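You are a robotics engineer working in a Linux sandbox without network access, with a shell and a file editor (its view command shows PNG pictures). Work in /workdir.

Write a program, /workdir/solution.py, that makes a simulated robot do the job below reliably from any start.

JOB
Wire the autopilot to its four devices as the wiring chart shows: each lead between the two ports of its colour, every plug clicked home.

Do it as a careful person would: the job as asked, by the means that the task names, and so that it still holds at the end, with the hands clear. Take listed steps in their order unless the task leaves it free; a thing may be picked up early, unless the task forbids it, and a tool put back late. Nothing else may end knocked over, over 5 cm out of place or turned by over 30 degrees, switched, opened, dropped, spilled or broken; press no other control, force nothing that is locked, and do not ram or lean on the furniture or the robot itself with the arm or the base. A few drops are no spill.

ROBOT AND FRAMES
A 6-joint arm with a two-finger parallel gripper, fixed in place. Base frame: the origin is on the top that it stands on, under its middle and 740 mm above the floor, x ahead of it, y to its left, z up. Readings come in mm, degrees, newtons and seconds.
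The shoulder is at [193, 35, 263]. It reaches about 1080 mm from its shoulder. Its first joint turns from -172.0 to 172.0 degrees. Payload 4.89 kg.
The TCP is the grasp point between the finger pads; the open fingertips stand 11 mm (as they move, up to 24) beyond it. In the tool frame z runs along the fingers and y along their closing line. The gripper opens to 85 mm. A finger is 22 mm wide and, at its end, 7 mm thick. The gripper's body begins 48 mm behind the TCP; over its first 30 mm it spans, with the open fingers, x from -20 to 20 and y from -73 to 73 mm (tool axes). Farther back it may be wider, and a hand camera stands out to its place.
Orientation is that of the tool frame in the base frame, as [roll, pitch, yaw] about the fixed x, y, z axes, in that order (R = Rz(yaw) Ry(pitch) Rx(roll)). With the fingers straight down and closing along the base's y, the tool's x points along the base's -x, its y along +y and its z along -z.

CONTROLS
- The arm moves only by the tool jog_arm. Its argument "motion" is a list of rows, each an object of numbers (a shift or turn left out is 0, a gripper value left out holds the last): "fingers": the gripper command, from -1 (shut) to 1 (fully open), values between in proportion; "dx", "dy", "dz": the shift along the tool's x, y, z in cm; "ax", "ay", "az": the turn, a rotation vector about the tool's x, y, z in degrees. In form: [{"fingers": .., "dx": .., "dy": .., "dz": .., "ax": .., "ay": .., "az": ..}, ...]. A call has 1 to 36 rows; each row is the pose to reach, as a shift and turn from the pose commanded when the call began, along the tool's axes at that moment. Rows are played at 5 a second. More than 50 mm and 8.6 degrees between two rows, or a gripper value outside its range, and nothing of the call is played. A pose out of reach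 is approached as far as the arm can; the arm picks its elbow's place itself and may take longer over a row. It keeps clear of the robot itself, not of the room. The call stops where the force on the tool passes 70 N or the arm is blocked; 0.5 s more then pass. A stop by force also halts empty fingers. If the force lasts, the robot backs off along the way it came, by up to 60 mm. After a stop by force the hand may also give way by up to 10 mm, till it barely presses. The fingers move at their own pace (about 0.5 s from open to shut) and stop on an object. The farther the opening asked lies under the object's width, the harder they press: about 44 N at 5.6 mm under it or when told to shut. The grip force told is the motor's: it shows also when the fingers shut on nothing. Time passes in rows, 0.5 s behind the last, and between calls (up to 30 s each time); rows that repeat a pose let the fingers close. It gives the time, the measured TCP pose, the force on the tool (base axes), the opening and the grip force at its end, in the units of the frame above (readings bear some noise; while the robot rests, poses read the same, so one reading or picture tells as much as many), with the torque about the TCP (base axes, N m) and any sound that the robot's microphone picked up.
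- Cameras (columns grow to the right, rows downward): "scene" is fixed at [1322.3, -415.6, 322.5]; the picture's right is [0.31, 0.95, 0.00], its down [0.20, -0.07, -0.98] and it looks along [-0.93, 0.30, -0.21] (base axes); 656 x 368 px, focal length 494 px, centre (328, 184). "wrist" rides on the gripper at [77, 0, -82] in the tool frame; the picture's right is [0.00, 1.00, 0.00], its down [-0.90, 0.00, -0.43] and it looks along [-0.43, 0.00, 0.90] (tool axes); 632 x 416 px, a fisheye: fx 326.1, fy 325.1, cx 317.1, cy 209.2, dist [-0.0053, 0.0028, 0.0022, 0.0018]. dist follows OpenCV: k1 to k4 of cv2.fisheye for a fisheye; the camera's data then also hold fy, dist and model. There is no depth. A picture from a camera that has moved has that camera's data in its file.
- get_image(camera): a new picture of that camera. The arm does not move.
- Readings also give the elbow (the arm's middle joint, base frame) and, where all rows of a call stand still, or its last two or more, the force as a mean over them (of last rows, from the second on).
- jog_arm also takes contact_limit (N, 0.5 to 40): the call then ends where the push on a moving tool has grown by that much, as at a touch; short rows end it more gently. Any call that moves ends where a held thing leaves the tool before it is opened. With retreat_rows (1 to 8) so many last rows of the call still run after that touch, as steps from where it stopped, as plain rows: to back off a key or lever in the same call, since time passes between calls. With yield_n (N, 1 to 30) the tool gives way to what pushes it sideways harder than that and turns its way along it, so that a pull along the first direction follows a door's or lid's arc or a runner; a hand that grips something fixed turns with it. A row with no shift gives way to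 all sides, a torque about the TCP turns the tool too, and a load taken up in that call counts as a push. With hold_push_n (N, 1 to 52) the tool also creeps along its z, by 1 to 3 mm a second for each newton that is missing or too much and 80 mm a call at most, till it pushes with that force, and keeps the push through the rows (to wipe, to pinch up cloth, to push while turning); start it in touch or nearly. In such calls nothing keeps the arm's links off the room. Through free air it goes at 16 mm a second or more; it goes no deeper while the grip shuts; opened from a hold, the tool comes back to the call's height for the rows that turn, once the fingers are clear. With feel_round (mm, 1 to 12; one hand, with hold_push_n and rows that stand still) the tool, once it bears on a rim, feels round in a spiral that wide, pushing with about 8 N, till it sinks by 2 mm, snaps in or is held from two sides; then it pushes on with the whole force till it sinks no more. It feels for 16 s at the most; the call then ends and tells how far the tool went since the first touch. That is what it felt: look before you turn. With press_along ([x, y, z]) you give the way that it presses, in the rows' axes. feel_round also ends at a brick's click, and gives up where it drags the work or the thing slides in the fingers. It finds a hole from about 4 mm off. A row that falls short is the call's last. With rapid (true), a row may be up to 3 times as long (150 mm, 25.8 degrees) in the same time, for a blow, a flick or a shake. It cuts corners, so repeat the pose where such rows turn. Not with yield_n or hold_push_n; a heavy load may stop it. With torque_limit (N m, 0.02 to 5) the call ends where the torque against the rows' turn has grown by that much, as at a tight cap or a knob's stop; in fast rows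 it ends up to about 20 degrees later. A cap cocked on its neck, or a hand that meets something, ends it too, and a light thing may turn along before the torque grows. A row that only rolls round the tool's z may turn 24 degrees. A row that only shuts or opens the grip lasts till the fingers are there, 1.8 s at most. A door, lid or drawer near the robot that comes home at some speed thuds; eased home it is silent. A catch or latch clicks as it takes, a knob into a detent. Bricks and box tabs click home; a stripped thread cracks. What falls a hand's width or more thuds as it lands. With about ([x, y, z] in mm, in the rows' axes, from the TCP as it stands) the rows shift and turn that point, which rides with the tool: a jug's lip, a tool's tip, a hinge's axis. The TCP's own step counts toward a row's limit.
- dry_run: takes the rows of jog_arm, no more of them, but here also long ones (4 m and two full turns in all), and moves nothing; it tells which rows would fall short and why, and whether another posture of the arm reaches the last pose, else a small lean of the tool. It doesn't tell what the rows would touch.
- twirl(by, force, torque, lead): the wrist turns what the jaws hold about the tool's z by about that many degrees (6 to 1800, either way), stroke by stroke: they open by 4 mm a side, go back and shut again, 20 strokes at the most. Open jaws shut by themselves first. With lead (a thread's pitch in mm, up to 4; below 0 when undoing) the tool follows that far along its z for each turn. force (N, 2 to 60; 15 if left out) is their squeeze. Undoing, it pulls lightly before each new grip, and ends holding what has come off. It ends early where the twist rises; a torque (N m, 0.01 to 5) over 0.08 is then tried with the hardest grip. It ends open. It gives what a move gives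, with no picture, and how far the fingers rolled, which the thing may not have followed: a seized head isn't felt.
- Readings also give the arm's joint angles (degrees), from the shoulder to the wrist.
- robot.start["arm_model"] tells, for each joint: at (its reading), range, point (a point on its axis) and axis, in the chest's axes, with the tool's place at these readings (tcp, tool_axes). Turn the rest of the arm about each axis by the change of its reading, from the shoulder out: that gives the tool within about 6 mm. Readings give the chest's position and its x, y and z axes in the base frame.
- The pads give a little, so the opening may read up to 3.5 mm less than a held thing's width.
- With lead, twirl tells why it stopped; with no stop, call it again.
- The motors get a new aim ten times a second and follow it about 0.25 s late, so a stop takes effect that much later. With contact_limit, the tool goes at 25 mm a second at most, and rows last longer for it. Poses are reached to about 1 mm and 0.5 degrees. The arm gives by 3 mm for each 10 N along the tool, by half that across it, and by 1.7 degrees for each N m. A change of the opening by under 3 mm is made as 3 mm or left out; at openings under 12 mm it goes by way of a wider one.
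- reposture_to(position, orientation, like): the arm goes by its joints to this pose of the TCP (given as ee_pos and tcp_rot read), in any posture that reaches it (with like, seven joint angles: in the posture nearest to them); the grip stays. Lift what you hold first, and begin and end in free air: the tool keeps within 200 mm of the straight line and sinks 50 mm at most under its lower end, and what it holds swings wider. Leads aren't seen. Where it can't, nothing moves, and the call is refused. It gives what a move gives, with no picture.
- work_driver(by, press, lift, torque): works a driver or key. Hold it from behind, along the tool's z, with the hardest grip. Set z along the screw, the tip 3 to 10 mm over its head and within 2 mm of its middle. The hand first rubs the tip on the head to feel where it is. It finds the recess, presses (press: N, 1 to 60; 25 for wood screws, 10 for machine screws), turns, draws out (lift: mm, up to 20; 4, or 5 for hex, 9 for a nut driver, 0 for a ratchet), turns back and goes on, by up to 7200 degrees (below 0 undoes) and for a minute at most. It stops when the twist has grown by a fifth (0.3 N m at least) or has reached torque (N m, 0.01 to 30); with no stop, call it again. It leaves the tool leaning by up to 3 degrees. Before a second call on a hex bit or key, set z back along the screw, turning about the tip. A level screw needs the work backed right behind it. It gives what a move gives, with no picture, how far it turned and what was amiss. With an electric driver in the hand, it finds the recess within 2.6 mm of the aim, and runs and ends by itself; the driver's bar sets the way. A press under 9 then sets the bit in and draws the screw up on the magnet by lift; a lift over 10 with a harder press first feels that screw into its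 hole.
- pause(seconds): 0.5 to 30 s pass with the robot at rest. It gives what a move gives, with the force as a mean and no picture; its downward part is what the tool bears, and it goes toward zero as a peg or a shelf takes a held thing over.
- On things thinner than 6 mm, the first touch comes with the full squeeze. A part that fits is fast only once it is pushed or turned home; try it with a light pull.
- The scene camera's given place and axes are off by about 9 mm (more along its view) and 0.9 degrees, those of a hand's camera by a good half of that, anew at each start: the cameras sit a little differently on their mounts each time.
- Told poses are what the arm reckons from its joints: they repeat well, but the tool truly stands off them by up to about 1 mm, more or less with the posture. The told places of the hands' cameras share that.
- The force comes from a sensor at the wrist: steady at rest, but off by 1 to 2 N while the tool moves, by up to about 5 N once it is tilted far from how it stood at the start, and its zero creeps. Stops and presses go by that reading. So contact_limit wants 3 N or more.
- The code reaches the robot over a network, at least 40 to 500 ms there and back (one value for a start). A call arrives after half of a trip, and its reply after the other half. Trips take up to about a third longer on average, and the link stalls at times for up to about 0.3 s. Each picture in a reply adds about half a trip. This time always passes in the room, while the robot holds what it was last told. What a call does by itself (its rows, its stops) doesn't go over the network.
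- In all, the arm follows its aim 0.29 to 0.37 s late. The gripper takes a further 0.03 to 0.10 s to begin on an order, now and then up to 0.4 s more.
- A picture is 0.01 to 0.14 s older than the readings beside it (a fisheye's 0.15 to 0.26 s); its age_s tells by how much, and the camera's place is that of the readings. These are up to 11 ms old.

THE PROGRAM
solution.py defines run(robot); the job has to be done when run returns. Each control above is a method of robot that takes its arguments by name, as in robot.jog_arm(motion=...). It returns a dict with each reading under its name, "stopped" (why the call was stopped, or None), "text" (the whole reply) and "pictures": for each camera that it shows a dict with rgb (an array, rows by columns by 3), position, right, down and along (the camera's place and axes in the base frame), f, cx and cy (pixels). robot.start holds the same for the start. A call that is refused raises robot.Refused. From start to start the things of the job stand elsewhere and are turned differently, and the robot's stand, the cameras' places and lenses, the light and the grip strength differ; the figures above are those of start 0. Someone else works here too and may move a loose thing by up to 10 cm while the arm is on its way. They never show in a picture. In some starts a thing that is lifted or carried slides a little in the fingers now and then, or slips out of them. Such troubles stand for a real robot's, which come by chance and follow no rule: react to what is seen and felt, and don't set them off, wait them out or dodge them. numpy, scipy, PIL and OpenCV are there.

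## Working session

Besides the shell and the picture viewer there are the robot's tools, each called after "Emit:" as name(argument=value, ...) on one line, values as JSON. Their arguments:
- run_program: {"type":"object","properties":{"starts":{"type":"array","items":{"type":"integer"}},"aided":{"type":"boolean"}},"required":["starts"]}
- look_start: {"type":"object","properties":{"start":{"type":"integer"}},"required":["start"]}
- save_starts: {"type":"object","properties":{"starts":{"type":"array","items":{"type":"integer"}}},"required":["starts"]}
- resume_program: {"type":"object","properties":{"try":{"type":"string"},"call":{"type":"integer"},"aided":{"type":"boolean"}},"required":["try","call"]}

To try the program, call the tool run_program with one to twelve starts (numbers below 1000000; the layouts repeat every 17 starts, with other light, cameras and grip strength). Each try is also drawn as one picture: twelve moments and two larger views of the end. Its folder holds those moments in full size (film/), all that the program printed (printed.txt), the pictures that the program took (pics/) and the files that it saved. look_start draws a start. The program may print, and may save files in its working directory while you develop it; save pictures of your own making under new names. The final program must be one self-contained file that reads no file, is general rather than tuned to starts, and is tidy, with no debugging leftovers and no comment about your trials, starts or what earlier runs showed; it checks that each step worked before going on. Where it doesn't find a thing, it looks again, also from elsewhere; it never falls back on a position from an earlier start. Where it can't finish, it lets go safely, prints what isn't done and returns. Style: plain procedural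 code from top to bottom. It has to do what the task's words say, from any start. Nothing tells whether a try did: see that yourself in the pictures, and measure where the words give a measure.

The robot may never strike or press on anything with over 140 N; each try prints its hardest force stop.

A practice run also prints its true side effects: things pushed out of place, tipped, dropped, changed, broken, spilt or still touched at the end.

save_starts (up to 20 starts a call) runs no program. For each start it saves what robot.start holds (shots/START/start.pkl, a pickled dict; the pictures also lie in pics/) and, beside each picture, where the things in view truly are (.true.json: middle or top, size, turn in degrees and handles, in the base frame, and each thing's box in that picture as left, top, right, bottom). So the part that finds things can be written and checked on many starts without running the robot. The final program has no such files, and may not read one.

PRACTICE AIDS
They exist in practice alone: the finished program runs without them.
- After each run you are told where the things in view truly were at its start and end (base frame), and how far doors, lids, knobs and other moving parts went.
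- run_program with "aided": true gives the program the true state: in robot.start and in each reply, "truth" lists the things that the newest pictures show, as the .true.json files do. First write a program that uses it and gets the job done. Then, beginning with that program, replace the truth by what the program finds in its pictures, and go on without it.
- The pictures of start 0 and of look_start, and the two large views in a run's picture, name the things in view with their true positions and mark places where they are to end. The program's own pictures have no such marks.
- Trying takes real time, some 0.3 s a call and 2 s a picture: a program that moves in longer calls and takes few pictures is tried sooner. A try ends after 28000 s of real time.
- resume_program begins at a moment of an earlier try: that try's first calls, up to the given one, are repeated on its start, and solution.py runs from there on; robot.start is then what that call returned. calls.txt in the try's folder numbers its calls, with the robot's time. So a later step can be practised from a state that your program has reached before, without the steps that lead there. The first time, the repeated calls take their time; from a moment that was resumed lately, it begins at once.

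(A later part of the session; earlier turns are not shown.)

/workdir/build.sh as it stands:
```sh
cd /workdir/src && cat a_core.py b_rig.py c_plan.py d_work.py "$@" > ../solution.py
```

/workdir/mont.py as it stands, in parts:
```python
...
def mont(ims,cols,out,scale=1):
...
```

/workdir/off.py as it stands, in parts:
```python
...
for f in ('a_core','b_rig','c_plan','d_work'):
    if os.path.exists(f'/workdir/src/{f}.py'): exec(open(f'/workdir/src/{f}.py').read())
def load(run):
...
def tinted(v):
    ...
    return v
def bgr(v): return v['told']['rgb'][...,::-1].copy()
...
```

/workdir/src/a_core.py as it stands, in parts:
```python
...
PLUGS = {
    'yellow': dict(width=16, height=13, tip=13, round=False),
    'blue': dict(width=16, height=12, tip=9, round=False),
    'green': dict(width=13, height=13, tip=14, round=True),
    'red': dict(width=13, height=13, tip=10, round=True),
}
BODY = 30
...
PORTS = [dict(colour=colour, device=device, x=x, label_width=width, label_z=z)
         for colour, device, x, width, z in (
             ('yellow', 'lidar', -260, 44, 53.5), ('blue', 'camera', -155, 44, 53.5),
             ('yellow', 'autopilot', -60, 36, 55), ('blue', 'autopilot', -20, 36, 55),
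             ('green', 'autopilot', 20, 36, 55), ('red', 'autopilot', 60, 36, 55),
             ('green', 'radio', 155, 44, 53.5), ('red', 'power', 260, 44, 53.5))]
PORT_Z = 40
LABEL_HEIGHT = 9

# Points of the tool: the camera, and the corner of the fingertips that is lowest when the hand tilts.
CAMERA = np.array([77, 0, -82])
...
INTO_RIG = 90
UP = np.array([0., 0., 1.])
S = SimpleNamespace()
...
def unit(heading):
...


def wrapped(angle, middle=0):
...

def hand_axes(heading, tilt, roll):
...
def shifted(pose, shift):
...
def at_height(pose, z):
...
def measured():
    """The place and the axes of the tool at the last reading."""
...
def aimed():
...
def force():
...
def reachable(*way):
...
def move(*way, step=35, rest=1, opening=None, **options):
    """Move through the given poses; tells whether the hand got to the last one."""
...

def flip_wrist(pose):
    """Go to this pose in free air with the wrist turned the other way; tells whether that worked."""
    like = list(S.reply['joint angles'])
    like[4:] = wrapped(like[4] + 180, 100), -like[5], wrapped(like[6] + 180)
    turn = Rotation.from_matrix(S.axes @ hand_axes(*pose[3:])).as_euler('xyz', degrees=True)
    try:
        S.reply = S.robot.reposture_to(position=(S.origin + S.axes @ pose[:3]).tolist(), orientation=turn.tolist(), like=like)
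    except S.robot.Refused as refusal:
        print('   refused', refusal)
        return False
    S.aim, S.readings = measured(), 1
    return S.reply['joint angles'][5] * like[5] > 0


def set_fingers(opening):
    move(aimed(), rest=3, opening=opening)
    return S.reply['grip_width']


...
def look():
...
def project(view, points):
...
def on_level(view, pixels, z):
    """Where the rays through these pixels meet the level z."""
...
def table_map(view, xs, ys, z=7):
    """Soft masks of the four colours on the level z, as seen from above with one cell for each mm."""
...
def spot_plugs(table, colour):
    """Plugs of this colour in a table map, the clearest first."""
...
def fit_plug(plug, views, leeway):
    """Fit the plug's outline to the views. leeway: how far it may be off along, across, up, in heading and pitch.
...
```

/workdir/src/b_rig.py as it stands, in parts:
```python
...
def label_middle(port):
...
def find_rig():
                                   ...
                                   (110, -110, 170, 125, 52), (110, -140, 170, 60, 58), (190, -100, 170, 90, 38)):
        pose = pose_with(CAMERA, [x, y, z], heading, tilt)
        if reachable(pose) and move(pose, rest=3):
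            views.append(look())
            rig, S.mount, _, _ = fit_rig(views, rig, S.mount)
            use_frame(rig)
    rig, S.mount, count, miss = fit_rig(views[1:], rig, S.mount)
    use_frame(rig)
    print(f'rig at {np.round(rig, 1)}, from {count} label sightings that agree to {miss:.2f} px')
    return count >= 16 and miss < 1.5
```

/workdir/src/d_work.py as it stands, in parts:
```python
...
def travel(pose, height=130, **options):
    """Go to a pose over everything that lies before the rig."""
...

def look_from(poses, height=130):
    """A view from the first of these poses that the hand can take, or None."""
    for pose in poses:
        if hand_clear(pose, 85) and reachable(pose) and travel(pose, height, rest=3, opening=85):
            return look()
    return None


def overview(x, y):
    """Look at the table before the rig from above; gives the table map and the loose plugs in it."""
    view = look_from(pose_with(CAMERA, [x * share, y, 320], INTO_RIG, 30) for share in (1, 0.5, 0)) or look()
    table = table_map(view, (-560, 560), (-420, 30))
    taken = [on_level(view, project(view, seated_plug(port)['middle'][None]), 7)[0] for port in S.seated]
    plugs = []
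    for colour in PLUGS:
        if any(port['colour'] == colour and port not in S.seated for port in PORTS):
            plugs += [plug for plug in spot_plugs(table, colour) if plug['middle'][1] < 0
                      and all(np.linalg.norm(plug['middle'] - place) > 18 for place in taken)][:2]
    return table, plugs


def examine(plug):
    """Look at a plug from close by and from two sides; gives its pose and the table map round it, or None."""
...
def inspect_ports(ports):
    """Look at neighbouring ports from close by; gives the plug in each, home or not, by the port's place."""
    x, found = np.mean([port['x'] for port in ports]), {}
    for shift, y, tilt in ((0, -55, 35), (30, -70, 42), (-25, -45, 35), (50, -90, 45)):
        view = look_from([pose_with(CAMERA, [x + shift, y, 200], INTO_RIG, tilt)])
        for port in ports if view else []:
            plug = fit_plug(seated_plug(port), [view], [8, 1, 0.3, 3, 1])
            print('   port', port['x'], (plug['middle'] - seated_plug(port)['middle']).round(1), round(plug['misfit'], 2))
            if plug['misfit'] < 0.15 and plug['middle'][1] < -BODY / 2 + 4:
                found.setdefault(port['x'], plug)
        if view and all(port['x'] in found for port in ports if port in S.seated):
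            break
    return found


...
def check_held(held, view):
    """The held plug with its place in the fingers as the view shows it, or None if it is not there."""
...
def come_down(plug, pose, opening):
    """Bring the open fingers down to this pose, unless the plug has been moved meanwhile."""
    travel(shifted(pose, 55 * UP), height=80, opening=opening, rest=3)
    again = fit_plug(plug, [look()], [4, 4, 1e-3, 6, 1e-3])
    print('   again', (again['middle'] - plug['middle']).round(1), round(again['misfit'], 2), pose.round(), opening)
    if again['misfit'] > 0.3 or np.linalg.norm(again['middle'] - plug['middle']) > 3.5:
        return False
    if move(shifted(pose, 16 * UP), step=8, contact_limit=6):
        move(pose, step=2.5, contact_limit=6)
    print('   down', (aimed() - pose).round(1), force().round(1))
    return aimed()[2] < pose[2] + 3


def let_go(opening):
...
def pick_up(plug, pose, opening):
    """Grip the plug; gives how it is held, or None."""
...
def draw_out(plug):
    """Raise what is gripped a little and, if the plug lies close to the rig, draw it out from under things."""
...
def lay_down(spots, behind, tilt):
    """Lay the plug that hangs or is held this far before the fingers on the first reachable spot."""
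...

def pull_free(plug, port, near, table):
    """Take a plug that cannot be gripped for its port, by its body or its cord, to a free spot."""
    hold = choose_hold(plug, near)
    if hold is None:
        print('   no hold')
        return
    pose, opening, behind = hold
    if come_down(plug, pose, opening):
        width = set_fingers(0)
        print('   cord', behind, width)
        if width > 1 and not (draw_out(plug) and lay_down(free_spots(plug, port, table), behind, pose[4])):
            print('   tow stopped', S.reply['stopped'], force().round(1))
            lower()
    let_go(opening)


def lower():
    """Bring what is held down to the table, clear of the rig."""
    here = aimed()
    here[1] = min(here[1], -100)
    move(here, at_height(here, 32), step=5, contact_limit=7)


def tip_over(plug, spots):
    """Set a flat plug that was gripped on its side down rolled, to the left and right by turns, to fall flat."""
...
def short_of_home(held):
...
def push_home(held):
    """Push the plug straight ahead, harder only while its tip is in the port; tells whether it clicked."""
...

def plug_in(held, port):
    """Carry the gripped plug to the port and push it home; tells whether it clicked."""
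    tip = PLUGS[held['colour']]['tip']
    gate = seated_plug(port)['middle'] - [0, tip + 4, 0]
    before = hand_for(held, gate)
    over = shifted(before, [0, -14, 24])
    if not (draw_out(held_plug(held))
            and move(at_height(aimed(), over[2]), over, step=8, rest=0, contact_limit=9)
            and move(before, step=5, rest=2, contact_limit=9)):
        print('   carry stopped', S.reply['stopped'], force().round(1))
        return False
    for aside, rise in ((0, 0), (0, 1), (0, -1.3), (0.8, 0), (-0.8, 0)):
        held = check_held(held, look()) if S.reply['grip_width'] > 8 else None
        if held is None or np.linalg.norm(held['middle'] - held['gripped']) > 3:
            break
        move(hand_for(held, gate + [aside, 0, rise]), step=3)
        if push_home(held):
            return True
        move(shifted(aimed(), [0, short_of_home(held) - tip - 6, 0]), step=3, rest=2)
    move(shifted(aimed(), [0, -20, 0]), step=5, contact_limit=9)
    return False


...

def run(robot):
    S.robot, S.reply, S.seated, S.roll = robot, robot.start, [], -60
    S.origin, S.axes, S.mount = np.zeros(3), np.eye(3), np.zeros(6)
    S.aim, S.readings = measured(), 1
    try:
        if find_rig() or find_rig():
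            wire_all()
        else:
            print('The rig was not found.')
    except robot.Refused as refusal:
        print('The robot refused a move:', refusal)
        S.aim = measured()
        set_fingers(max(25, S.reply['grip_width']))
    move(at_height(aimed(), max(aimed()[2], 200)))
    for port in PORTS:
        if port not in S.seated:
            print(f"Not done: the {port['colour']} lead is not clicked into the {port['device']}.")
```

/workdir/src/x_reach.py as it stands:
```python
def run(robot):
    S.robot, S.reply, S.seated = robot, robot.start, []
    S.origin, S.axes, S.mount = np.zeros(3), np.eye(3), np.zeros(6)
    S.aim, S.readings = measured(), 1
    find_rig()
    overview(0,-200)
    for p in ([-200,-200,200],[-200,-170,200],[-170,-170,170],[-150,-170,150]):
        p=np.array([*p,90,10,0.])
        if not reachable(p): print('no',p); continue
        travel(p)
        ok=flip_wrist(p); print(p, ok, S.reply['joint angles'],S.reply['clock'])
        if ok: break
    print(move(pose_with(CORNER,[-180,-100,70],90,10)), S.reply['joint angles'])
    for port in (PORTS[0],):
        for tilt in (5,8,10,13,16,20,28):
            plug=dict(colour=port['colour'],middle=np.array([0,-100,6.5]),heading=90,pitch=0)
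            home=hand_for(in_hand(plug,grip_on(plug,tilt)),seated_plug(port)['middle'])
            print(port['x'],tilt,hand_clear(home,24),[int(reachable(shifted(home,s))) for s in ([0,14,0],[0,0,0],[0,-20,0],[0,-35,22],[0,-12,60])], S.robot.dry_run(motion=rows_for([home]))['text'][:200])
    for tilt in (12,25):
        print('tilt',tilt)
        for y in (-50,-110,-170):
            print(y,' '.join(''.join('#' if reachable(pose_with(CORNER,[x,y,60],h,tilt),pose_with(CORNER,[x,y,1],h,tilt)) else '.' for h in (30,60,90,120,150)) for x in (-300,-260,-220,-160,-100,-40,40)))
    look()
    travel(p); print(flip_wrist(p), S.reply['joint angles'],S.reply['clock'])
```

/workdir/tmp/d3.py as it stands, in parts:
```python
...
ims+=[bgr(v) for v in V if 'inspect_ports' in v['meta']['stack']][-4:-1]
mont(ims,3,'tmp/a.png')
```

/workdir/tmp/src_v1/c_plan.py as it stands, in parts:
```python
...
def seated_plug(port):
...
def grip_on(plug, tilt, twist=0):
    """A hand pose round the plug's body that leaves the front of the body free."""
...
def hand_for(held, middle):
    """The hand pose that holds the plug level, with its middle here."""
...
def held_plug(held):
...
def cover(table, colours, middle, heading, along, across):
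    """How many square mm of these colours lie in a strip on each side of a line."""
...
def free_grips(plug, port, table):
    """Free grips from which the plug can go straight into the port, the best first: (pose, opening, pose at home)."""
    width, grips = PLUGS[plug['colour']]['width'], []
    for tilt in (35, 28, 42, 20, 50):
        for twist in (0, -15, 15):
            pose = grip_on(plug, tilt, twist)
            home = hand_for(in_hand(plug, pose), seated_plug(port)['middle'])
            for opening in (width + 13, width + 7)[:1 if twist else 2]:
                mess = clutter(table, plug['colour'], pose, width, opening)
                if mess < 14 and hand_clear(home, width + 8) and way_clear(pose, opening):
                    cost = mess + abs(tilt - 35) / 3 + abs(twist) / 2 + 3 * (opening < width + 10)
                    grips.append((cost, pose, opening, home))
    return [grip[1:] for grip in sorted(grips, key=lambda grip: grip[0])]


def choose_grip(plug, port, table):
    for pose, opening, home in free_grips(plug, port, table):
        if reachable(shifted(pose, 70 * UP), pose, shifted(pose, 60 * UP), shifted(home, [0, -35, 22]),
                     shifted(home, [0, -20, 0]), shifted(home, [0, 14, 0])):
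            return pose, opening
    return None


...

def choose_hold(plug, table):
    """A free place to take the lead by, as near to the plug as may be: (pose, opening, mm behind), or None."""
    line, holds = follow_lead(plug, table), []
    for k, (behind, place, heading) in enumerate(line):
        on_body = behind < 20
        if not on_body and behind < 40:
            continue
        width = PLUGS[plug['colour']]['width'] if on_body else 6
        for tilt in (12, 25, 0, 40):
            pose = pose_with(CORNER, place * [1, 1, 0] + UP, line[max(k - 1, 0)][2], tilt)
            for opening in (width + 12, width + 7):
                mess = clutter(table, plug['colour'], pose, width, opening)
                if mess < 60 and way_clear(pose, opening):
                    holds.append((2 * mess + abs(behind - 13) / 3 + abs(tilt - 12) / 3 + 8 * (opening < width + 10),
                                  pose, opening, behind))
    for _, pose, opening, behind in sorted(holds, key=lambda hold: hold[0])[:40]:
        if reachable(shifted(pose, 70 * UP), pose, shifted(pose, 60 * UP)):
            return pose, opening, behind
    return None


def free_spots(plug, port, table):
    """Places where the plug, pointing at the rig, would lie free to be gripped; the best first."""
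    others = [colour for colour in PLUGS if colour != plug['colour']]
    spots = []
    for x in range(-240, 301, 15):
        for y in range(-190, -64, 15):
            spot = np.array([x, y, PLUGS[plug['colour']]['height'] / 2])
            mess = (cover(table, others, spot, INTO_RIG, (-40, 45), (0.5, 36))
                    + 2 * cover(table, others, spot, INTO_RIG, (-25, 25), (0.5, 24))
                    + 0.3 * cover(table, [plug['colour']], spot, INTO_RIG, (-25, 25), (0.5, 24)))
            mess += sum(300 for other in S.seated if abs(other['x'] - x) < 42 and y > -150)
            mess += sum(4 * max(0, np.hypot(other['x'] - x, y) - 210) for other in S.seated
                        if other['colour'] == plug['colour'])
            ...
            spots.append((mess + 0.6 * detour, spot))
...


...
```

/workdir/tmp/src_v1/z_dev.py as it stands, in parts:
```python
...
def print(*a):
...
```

```bash
cd /workdir; python - <<'E'
s=open('src/c_plan.py').read()
s=s.replace("for tilt in (35, 28, 42, 20, 50):","for tilt in (35, 28, 42, 20, 50, 14, 10):")
s=s.replace('''def choose_grip(plug, port, table):
    for pose, opening, home in free_grips(plug, port, table):
        if reachable(shifted(pose, 70 * UP), pose, shifted(pose, 60 * UP), shifted(home, [0, -35, 22]),
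                     shifted(home, [0, -20, 0]), shifted(home, [0, 14, 0])):
''','''def way_in(home):
    return [shifted(home, shift) for shift in ([0, -35, 22], [0, -20, 0], [0, 14, 0])]


def cramped(port):
    """Whether the port is too near to the robot for the wrist as it is turned now."""
    plug = seated_plug(port)
    return not any(reachable(*way_in(grip_on(plug, tilt))) for tilt in (35, 20))


def choose_grip(plug, port, table):
    for pose, opening, home in free_grips(plug, port, table):
        if reachable(shifted(pose, 70 * UP), pose, shifted(pose, 60 * UP), *way_in(home)):
''')
s=s.replace('''def choose_hold(plug, table):
    """A free place to take the lead by, as near to the plug as may be: (pose, opening, mm behind), or None."""''','''def choose_hold(plug, table, tolerance):
    """A free place to take the lead by, as near to the plug as may be: (pose, opening, mm behind), or None."""''')
s=s.replace("if mess < 60 and way_clear","if mess < tolerance and way_clear")
a=s.index('def free_spots')
s=s[:a]+'''

# ---------------------------------------------------------------- choosing the order

def open_ports(colour):
    return [port for port in PORTS if port['colour'] == colour and port not in S.seated]


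def mate_of(plug, plugs):
    return next((other for other in plugs if other is not plug and other['colour'] == plug['colour']), None)


def cord_course(plug, port, plugs):
    """Points along which the lead is likely to lie once this plug is in this port."""
    mate = mate_of(plug, plugs)
    ends = [other['x'] for other in S.seated if other['colour'] == plug['colour']]
    course = [[port['x'], 0], [port['x'], -125]]
    if ends:
        depth = -235 + 0.4 * abs(ends[0] - port['x'])
        course += [[0.7 * port['x'] + 0.3 * ends[0], depth], [0.3 * port['x'] + 0.7 * ends[0], depth], [ends[0], -125]]
    elif mate:
        course.append((mate['middle'] - 130 * unit(mate['heading']))[:2])
    return np.concatenate([np.linspace(a, b, 25) for a, b in zip(course, course[1:])])


def burial(place, course):
    """From 0 to 1, how surely a cord on this course would be in the way of gripping a plug at this place."""
    return float(np.clip((42 - np.linalg.norm(course - place[:2], axis=1).min()) / 20, 0, 1))


def lies_under(table, lower, upper):
    """Whether the lead of one colour crosses under that of another: it then shows in pieces that the other joins."""
    own, other = ((table['masks'][colour] > 0.2).astype(np.uint8) for colour in (lower, upper))
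    _, labels, stats, _ = cv2.connectedComponentsWithStats(own)
    own &= stats[labels, cv2.CC_STAT_AREA] > 40
    joined = own | (cv2.dilate(other, np.ones((5, 5))) & cv2.dilate(own, np.ones((15, 15))))
    _, groups = cv2.connectedComponents(joined)
    return len(np.unique(groups[own > 0])) < len(np.unique(labels[own > 0]))


def job_cost(plug, port, plugs, table):
    """How much trouble it is likely to make to put this plug into this port next."""
    ports, mate = open_ports(plug['colour']), mate_of(plug, plugs)
    course = cord_course(plug, port, plugs)
    others = [other for other in plugs if other['colour'] != plug['colour']]
    cost = sum(burial(other['middle'], course) for other in others) + 1.5 * (not free_grips(plug, port, table))
    if mate and len(ports) == 2:
        side = 1 if port is ports[1] else -1
        twisted = side * (plug['middle'][0] - mate['middle'][0]) < 0
        passes_mate = side * (port['x'] - mate['middle'][0]) < 32
        cost += 5 * twisted + 4 * passes_mate
    left, right = sorted([plug['middle'][0], port['x']])
    passed = {other['colour'] for other in others if left < other['middle'][0] < right}
    cost += sum(2.5 for colour in passed if lies_under(table, plug['colour'], colour))
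    return cost + 0.2 * (len(ports) == 1) - 0.5 * plug['score']


def next_job(table, plugs, tries):
    """The loose plug and the open port to do next, or None."""
    jobs = [(plug, port) for plug in plugs for port in open_ports(plug['colour'])]
    return min(jobs, key=lambda job: job_cost(*job, plugs, table) + 0.7 * tries[job[1]['x']], default=None)


def free_spots(plug, plugs, table, course=None):
    """Places where the plug, pointing at the rig, would lie free to be gripped and off this course; the best first."""
    colours = [colour for colour in PLUGS if colour != plug['colour']]
    mate = mate_of(plug, plugs)
    ends = [port for port in PORTS if port['colour'] == plug['colour']]
    ports = open_ports(plug['colour']) or ends
    port = ports[-1] if mate and mate['middle'][0] < plug['middle'][0] else ports[0]
    other_end, side = (ends[0], 1) if port is ends[1] else (ends[1], -1)
    limit = mate['middle'][0] if mate else other_end['x']
    spots = []
    for x in range(-310, 311, 10):
        for y in range(-190, -64, 15):
            spot = np.array([x, y, PLUGS[plug['colour']]['height'] / 2])
            mess = (cover(table, colours, spot, INTO_RIG, (-40, 45), (0.5, 32))
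                    + 2 * cover(table, colours, spot, INTO_RIG, (-25, 25), (0.5, 24)))
            mess += sum(300 if other in S.seated else 60 for other in PORTS
                        if other is not port and abs(other['x'] - x) < 38 and y > -150)
            mess += 300 * (side * (x - limit) < 38) + 3 * max(0, abs(x - limit) - 210)
            mess += 600 * burial(spot, course) if course is not None else 0
            detour = np.linalg.norm(spot - plug['middle']) + 0.3 * abs(x - port['x']) + 0.5 * abs(y + 70)
            spots.append((mess + 0.6 * detour, spot))
    return [spot for _, spot in sorted(spots, key=lambda spot: spot[0])]
'''
open('src/c_plan.py','w').write(s)
E
cat > tmp/d5.py <<'E'
import sys; sys.path.insert(0,'/workdir')
from off import *
import time
ims=[]
for run in sorted(glob.glob('runs/016*')+glob.glob('runs/019*'),key=lambda r:int(r.split('start')[1])%17):
    L,V=load(run[5:]); v=tinted([v for v in V if 'overview' in v['meta']['stack']][0])
    S.seated=[]
    table=table_map(v,(-560,560),(-420,30))
    plugs=[p for c in PLUGS for p in [q for q in spot_plugs(table,c) if q['middle'][1]<0][:2]]
    t=time.time(); plug,port=next_job(table,plugs,{p['x']:0 for p in PORTS})
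    u=[f'{a[0]}<{b[0]}' for a in PLUGS for b in PLUGS if a!=b and lies_under(table,a,b)]
    print(run,len(plugs),u,plug['colour'],plug['middle'][:2],port['x'],round(time.time()-t,1))
    im=cv2.resize(bgr(v)[20:330,40:590],None,fx=.82,fy=.82); cv2.putText(im,f"{run[9:]} {' '.join(u)}",(5,245),0,.6,(255,0,255),2); ims.append(im)
mont(ims,4,'tmp/a.png')
E
python tmp/d5.py
```

```text
runs/016_start0 8 ['y<r'] yellow [-45. -44.] -260 1.6
runs/019_start18 8 [] yellow [-72. -27.] -60 1.8
runs/016_start2 8 ['g<y', 'g<r', 'r<y', 'r<g'] red [ 88. -97.] 60 1.9
runs/019_start19 8 ['g<y', 'g<r', 'r<y', 'r<g'] red [ 88. -97.] 60 1.9
runs/019_start20 8 ['y<r'] yellow [ -49. -115.] -60 1.4
runs/019_start21 8 ['g<y', 'g<r', 'r<y', 'r<g'] red [ 78. -98.] 60 1.5
runs/016_start5 8 ['r<y'] yellow [-52. -76.] -60 1.7
runs/016_start6 8 [] red [  64. -101.] 60 1.2
runs/019_start24 8 [] red [ 38. -25.] 60 1.7
runs/016_start8 8 [] yellow [ -67. -110.] -260 1.5
runs/016_start9 8 ['r<y'] red [ 51. -36.] 60 1.8
runs/019_start27 8 ['y<b'] yellow [-117.  -57.] -60 1.7
runs/019_start28 8 [] red [ 51. -51.] 60 1.6
runs/019_start29 8 [] red [ 75. -83.] 60 2.0
runs/019_start30 8 ['g<y', 'g<r', 'r<y', 'r<g'] red [ 91. -40.] 60 1.8
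runs/019_start31 8 [] red [106. -25.] 60 1.5
runs/019_start32 8 ['r<y'] red [ 88. -35.] 60 1.8
runs/019_start33 8 [] red [ 86. -61.] 60 1.7
```

View /workdir/tmp/a.png

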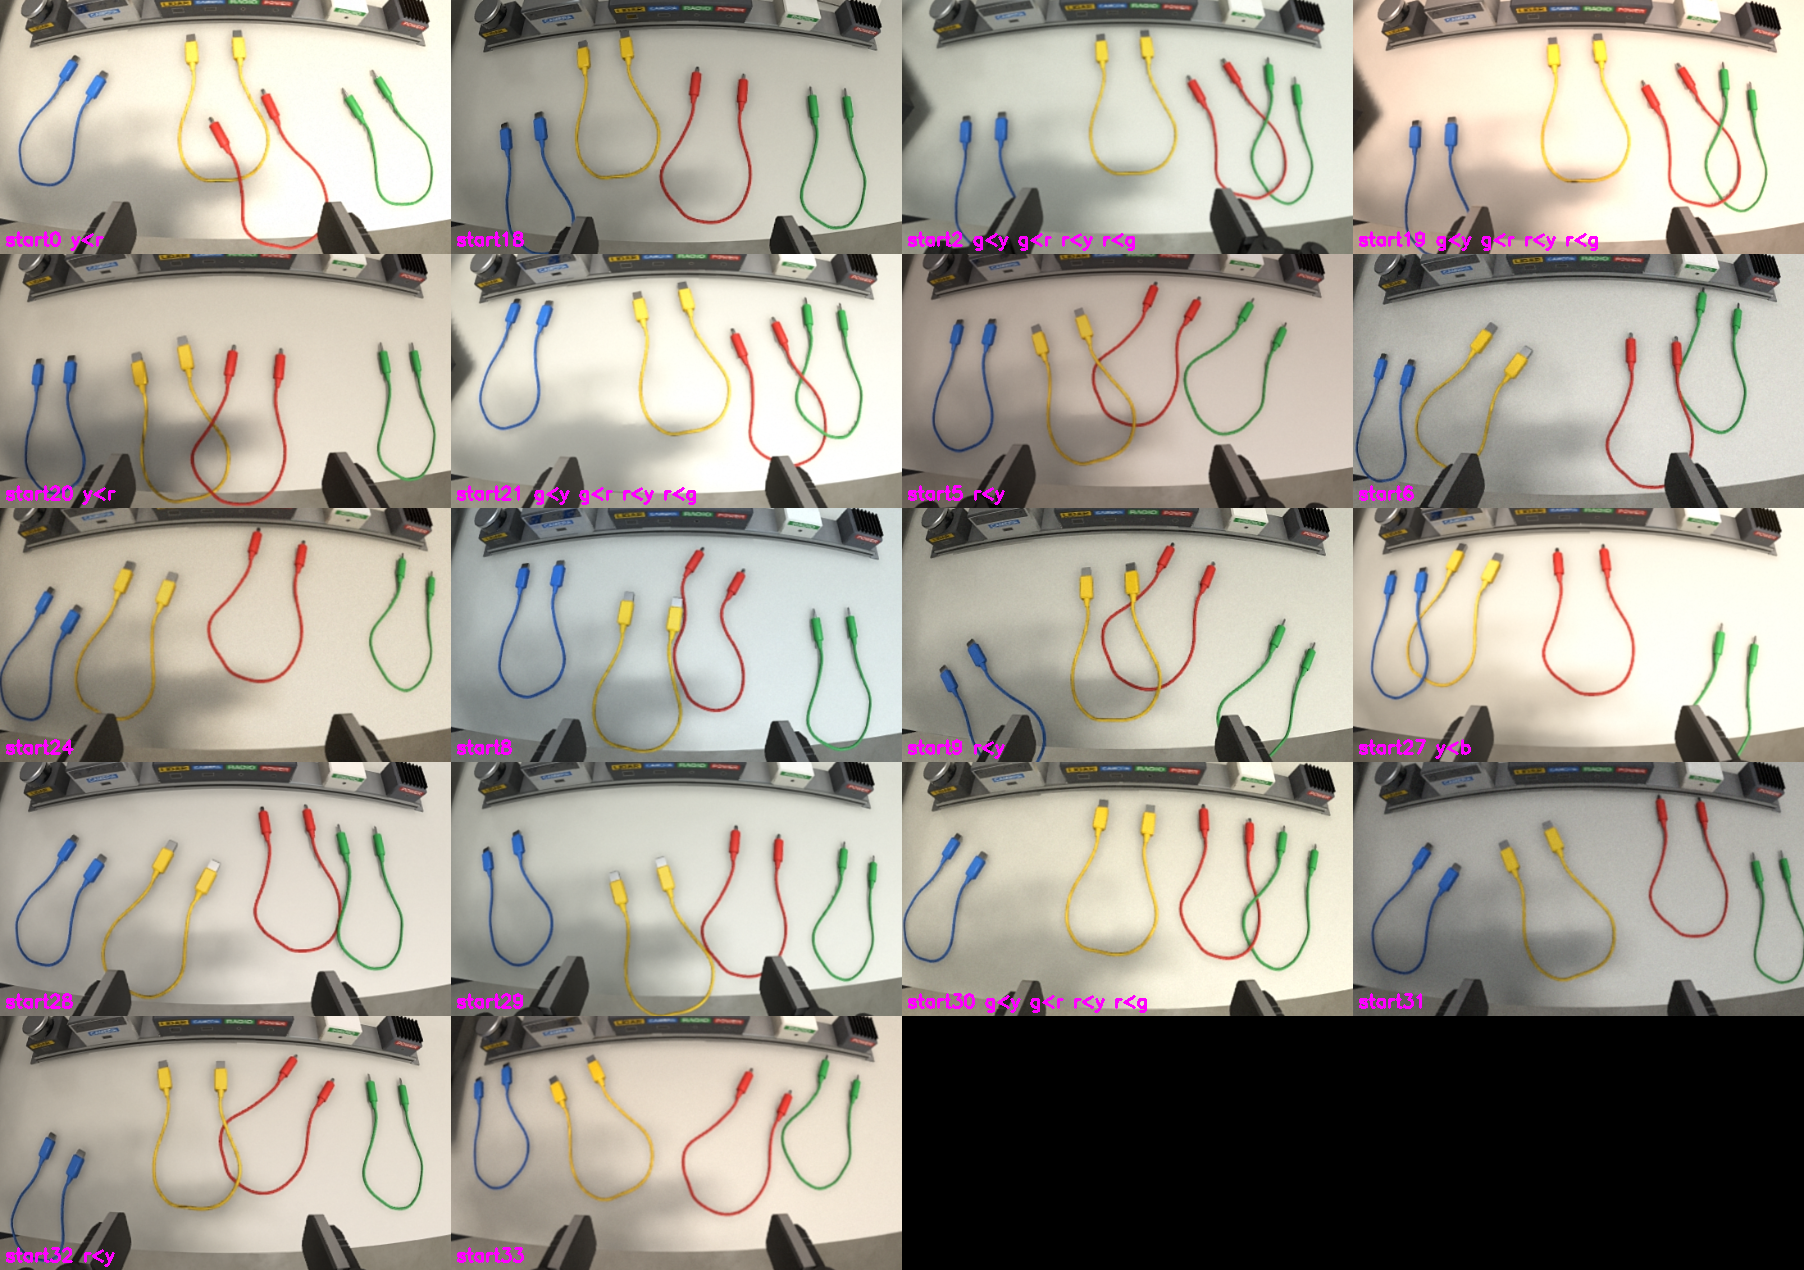

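```bash
cd /workdir; cat > tmp/d6.py <<'E'
import sys; sys.path.insert(0,'/workdir')
from off import *
ims=[]
for run in ('019_start19','019_start21','019_start30','016_start6'):
    L,V=load(run); v=tinted([v for v in V if 'overview' in v['meta']['stack']][0])
    ims.append(cv2.resize(bgr(v)[60:300,400:560],None,fx=2.8,fy=2.8,interpolation=cv2.INTER_CUBIC))
mont(ims,4,'tmp/a.png')
E
python tmp/d6.py
```

```text
(no output)
```

View /workdir/tmp/a.png

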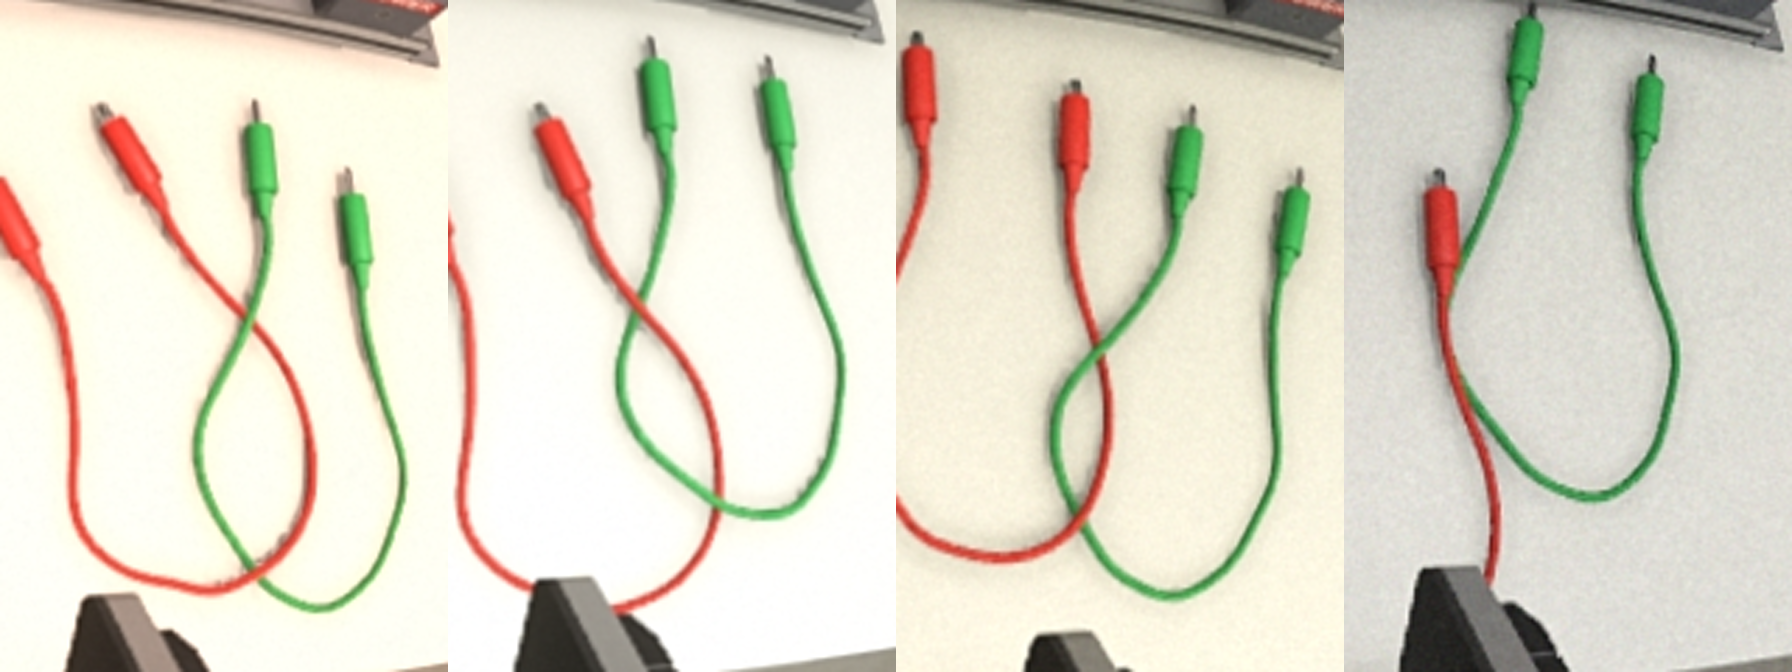

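```bash
cd /workdir; python - <<'E'
s=open('src/c_plan.py').read()
a=s.index('def lies_under');b=s.index('def job_cost')
s=s[:a]+'''def pieces(table, colour):
    count, labels, stats, _ = cv2.connectedComponentsWithStats((table['masks'][colour] > 0.2).astype(np.uint8))
    return [(labels == k).astype(np.uint8) for k in range(1, count) if stats[k, cv2.CC_STAT_AREA] > 60]


def underpasses(table, lower, upper):
    """Places where the lead of one colour passes under that of another, which there cuts it into pieces."""
    near = sum((cv2.dilate(piece, np.ones((31, 31))) for piece in pieces(table, lower)), 0 * table['masks'][lower])
    return np.argwhere((near > 1) & (sum(pieces(table, upper)) > 0))[:, ::-1] + table['corner']


def hooked(plug, colour, table):
    """Whether the plug's cord is the lower one where it first crosses the lead of this colour."""
    under, over = (np.linalg.norm(underpasses(table, *pair) - plug['middle'][:2], axis=1).min(initial=1000)
                   for pair in ((plug['colour'], colour), (colour, plug['colour'])))
    return under < over


'''+s[b:]
s=s.replace("if lies_under(table, plug['colour'], colour))","if hooked(plug, colour, table))")
open('src/c_plan.py','w').write(s)

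s=open('src/a_core.py').read()
a=s.index('def flip_wrist');b=s.index('def set_fingers')
s=s[:a]+'''def flip_wrist(pose):
    """Go to this pose in free air with the wrist turned the other way; tells whether that worked."""
    like = list(S.reply['joint angles'])
    like[4:] = wrapped(like[4] + 180, 100), -like[5], wrapped(like[6] + 180)
    place = S.origin + S.axes @ pose[:3]
    turn = Rotation.from_matrix(S.axes @ hand_axes(*pose[3:])).as_euler('xyz', degrees=True)
    try:
        S.reply = S.robot.reposture_to(position=place.tolist(), orientation=turn.tolist(), like=like)
    except S.robot.Refused:
        return False
    S.aim, S.readings = measured(), 1
    return S.reply['joint angles'][5] * like[5] > 0


'''+s[b:]
open('src/a_core.py','w').write(s)

s=open('src/d_work.py').read()
s=s.replace('''def look_from(''','''def turn_wrist(port):
    """Flip the wrist at a safe place before this port; tells whether that worked."""
    for share, y, z in ((0.77, -200, 200), (0.65, -180, 180), (0.55, -170, 160), (0.85, -220, 190)):
        pose = np.array([share * port['x'], y, z, INTO_RIG, 10, 0])
        if reachable(pose) and travel(pose, height=0 if aimed()[2] > 90 else 95) and flip_wrist(pose):
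            print('   flip', S.reply['joint angles'])
            return True
    return False


def look_from(''')
s=s.replace('''    taken = [on_level(view, project(view, seated_plug(port)['middle'][None]), 7)[0] for port in S.seated]
''','''    taken = on_level(view, project(view, np.array([seated_plug(port)['middle'] for port in PORTS])), 7)
''')
s=s.replace('''        if any(port['colour'] == colour and port not in S.seated for port in PORTS):
            plugs += [plug for plug in spot_plugs(table, colour) if plug['middle'][1] < 0
                      and all(np.linalg.norm(plug['middle'] - place) > 18 for place in taken)][:2]
''','''        if open_ports(colour):
            plugs += [plug for plug in spot_plugs(table, colour) if plug['middle'][1] < -5
                      and np.linalg.norm(taken - plug['middle'], axis=1).min() > 15][:len(open_ports(colour))]
''')
s=s.replace('''        for port in ports if view else []:
            plug = fit_plug(seated_plug(port), [view], [8, 1, 0.3, 3, 1])
''','''        for port in ports if view else []:
            label = project(view, label_middle(port) + [[-30, 0, -8], [30, 0, -8], [30, 0, 30], [-30, 0, 30]])
            for tint in view['tints'].values():
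                cv2.fillConvexPoly(tint, label.astype(np.int32), 1)
            plug = fit_plug(seated_plug(port), [view], [8, 1, 0.3, 3, 1])
''')
s=s.replace("np.linalg.norm(again['middle'] - plug['middle']) > 3.5","np.linalg.norm(again['middle'] - plug['middle']) > 4.5")

a=s.index('def pull_free');b=s.index('def lower')
s=s[:a]+'''def shift_plug(plug, near, spots, tolerance):
    """Take a plug by its body or its cord to a free spot. tolerance: how much other cord may be in the way."""
    hold = choose_hold(plug, near, tolerance)
    if hold is None:
        print('   no hold')
        return
    pose, opening, behind = hold
    if come_down(plug, pose, opening):
        width = set_fingers(0)
        print('   cord', behind, width)
        if width > 1 and not (draw_out(plug) and lay_down(spots, behind, pose[4])):
            print('   tow stopped', S.reply['stopped'], force().round(1))
            lower()
    let_go(opening)


'''+s[b:]

a=s.index('def plug_in')
s=s[:a]+'''def gate(port):
    """Where the middle of a plug is when its tip is just before this port."""
    return seated_plug(port)['middle'] - [0, PLUGS[port['colour']]['tip'] + 4, 0]


def carry(held, port):
    """Bring the gripped plug before the port; tells whether it got there."""
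    before = hand_for(held, gate(port))
    over = shifted(before, [0, -14, 24])
    return (draw_out(held_plug(held))
            and move(at_height(aimed(), over[2]), over, step=8, rest=0, contact_limit=9)
            and move(before, step=5, rest=2, contact_limit=9))


def back_off(held, port):
    move(shifted(aimed(), [0, gate(port)[1] - 2 - held_plug(held)['middle'][1], 0]), step=3, rest=2)


def insert(held, port):
    """Push the plug that is held before the port home, aiming round about if it misses; tells whether it clicked."""
    gripped = held['middle']
    for aside, rise in ((0, 0), (0, -1.2), (0, 1.1), (0.9, 0), (-0.9, 0), (0, -2.4)):
        held = check_held(held, look()) if S.reply['grip_width'] > 8 else None
        if held is None or np.linalg.norm(held['middle'] - gripped) > 3:
            break
        move(hand_for(held, gate(port) + [aside, 0, rise]), step=3)
        if push_home(held):
            return True
        back_off(held, port)
    move(shifted(aimed(), [0, -20, 0]), step=5, contact_limit=9)
    return False


def plug_in(plug, port, grip, spots):
    """Take the plug with this grip and put it into the port; tells whether it clicked."""
    kind = PLUGS[plug['colour']]
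    held = pick_up(plug, *grip)
    if held is None:
        if not kind['round'] and abs(S.reply['grip_width'] - kind['height']) < 1:
            tip_over(plug, spots)
        let_go(grip[1])
        return False
    carried = carry(held, port)
    if not carried:
        print('   carry stopped', S.reply['stopped'], force().round(1))
    clicked = carried and insert(held, port)
    if not clicked and S.reply['grip_width'] > 8 and not lay_down(spots, 7, held['tilt']):
        lower()
    let_go(kind['width'] + 9)
    return clicked


def wire(plug, port, spots, tolerance):
    """One try at putting this loose plug into this port, or else at getting it free; tells whether it clicked."""
    seen = examine(plug)
    if seen is None:
        print('   not seen')
        return False
    plug, near = seen
    flipped = port in S.cramped and free_grips(plug, port, near) and turn_wrist(port)
    grip = choose_grip(plug, port, near)
    clicked = grip is not None and plug_in(plug, port, grip, spots)
    if flipped:
        turn_wrist(port)
    if grip is None:
        print('   no grip')
        shift_plug(plug, near, spots, tolerance)
    return clicked


def press_in(plug, port):
    """Grip a plug that sits loosely in its port and push it on; tells whether it is home then."""
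    opening = PLUGS[plug['colour']]['width'] + 9
    flipped = port in S.cramped and turn_wrist(port)
    held = pick_up(plug, grip_on(plug, 14 if flipped else 35), opening)
    home = held is not None and (push_home(held) or short_of_home(held) < HOME_WITHIN)
    if held is not None and not home:
        back_off(held, port)
        home = insert(held, port)
        if not home:
            lower()
    let_go(opening)
    if flipped:
        turn_wrist(port)
    return home


# ---------------------------------------------------------------- the job

def survey():
    """The table map and the loose plugs; looks from further places while no plug is seen."""
    for x, y in ((0, -200), (-140, -150), (150, -150), (0, -100), (0, -300)):
        table, plugs = overview(x, y)
        if plugs:
            break
    return table, plugs


def do_next(tries, parked):
    """Wire one more plug, or first park one that its cord would cover; tells whether there was anything to do."""
    table, plugs = survey()
    if not plugs:
        return False
    plug, port = next_job(table, plugs, tries)
    course = cord_course(plug, port, plugs)
    for other in plugs:
        if other['colour'] != plug['colour'] and burial(other['middle'], course) > 0.4 and parked[other['colour']] < 3:
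            print(other['colour'], 'parked for', port['x'])
            parked[other['colour']] += 1
            seen = examine(other)
            if seen:
                shift_plug(*seen, free_spots(other, plugs, table, course), 40)
            return True
    print(port['colour'], port['device'])
    if wire(plug, port, free_spots(plug, plugs, table), 60 * (1 + tries[port['x']])):
        S.seated.append(port)
    else:
        tries[port['x']] += 1
    return True


def review_ports():
    """Bring the list of seated plugs up to date by sight, and push home what is only half in."""
    for ports in (PORTS[:2], PORTS[2:6], PORTS[6:]):
        found = inspect_ports(ports)
        for port in ports:
            plug = found.get(port['x'])
            if port in S.seated and plug and plug['middle'][1] > -BODY / 2 - HOME_WITHIN:
                continue
            print('review', port['x'], port in S.seated, plug and plug['middle'].round(1))
            S.seated = [other for other in S.seated if other is not port]
            if plug and press_in(plug, port):
                S.seated.append(port)


def wire_all():
    move(at_height(aimed(), 130))
    S.cramped = [port for port in PORTS if cramped(port)]
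    tries, parked = {port['x']: 0 for port in PORTS}, dict.fromkeys(PLUGS, 0)
    for _ in range(3):
        for _ in range(16):
            if len(S.seated) == len(PORTS) or not do_next(tries, parked):
                break
        review_ports()
        if len(S.seated) == len(PORTS):
            break
    print('DONE', len(S.seated), S.reply['clock'], list(tries.values()), list(parked.values()), len(S.cramped))


'''+s[s.index('def run(robot)'):]
open('src/d_work.py','w').write(s)
s=open('src/a_core.py').read()
s=s.replace("LABEL_HEIGHT = 9\n","LABEL_HEIGHT = 9\nHOME_WITHIN = 2.3\n")
open('src/a_core.py','w').write(s)
E
sed -i "s/    u=\[.*/    u=[f\"{p['colour'][0]}{int(p['middle'][0])}<{b[0]}\" for p in plugs for b in PLUGS if p['colour']!=b and hooked(p,b,table)]/" tmp/d5.py; python tmp/d5.py
cat > tmp/d7.py <<'E'
import sys; sys.path.insert(0,'/workdir')
from off import *
for run in ('019_start27','019_start33','019_start19','019_start28'):
    L,V=load(run)
    for v in [v for v in V if 'inspect_ports' in v['meta']['stack']][-3:]:
        view=tinted(v); out=[]
        for port in PORTS:
            if abs(port['x']-view['place'][0])>90: continue
            label = project(view, label_middle(port) + [[-30, 0, -8], [30, 0, -8], [30, 0, 30], [-30, 0, 30]])
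            for tint in view['tints'].values():
                cv2.fillConvexPoly(tint, label.astype(np.int32), 1)
            plug = fit_plug(seated_plug(port), [view], [8, 1, 0.3, 3, 1])
            out.append((port['x'],(plug['middle']-seated_plug(port)['middle'])[:2].round(1).tolist(),round(float(plug['misfit']),2)))
        print(run,out)
E
python tmp/d7.py
```

```text
runs/016_start0 8 ['y-45<r', 'y15<r'] yellow [-45. -44.] -260 1.9
runs/019_start18 8 [] yellow [-72. -27.] -60 2.2
runs/016_start2 8 ['r88<g', 'r140<g'] red [ 88. -97.] 60 2.2
runs/019_start19 8 ['r88<g', 'r140<g'] red [ 88. -97.] 60 2.2
runs/019_start20 8 ['y-49<r', 'y-106<r'] yellow [ -49. -115.] -60 1.9
runs/019_start21 8 ['g182<r', 'g242<r'] red [ 78. -98.] 60 1.7
runs/016_start5 8 ['r90<y', 'r35<y'] yellow [-52. -76.] -60 1.9
runs/016_start6 8 [] red [  64. -101.] 60 1.3
runs/019_start24 8 [] red [ 38. -25.] 60 1.9
runs/016_start8 8 [] yellow [ -67. -110.] -260 1.7
runs/016_start9 8 ['r105<y', 'r51<y'] red [ 51. -36.] 60 2.1
runs/019_start27 8 ['y-117<b', 'y-173<b'] yellow [-117.  -57.] -60 1.8
runs/019_start28 8 ['r51<g', 'r110<g'] red [ 51. -51.] 60 1.8
runs/019_start29 8 [] red [ 75. -83.] 60 2.2
runs/019_start30 8 ['r91<g', 'r156<g'] red [ 91. -40.] 60 2.0
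runs/019_start31 8 [] red [106. -25.] 60 1.7
runs/019_start32 8 ['r139<y', 'r88<y'] red [ 88. -35.] 60 2.0
runs/019_start33 8 [] red [ 86. -61.] 60 1.9
019_start27 [(-260, [-0.3, 0.6], 0.0), (-155, [0.4, 0.3], 0.01)]
019_start27 [(-60, [-1.5, -0.9], 0.0), (-20, [-0.2, 0.6], 0.0), (20, [0.3, 0.5], 0.0), (60, [0.4, -5.5], 0.32)]
019_start27 [(155, [-0.3, 0.1], 0.0), (260, [-0.4, -1.3], 0.0)]
019_start33 [(-260, [-0.2, 0.5], 0.0), (-155, [0.7, 0.4], 0.0)]
019_start33 [(-60, [-1.6, 0.1], 0.0), (-20, [0.1, 0.7], 0.0), (20, [0.2, 0.6], 0.0), (60, [0.6, 0.6], 0.0)]
019_start33 [(155, [-0.2, 0.4], 0.0), (260, [0.7, 0.6], 0.0)]
019_start19 [(-60, [0.2, 0.6], 0.0), (-20, [0.3, 0.9], 0.0), (20, [0.4, 0.8], 0.0), (60, [0.6, 0.6], 0.0)]
019_start19 [(-60, [-0.3, 0.7], 0.0), (-20, [-0.2, 0.9], 0.0), (20, [-0.2, 0.9], 0.0), (60, [-0.1, 0.7], 0.0)]
019_start19 [(155, [-0.3, 1.9], 0.35), (260, [0.2, 0.3], 0.0)]
019_start28 [(-260, [0.3, 0.4], 0.0), (-155, [0.6, 0.3], 0.0)]
019_start28 [(-60, [0.2, 0.5], 0.0), (-20, [0.2, 0.7], 0.0), (20, [0.3, 0.5], 0.0), (60, [0.7, 0.6], 0.0)]
019_start28 [(155, [-0.0, 0.2], 0.0), (260, [0.5, 0.6], 0.0)]
```

```bash
cd /workdir; sed -i "s/    print(f'rig at {np.round(rig, 1)}, from/    print(f'   rig at {np.round(rig, 1)}, from/" src/b_rig.py; sh build.sh z_dev.py; python -m pyflakes solution.py 2>/dev/null | head
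```

```text
(no output)
```

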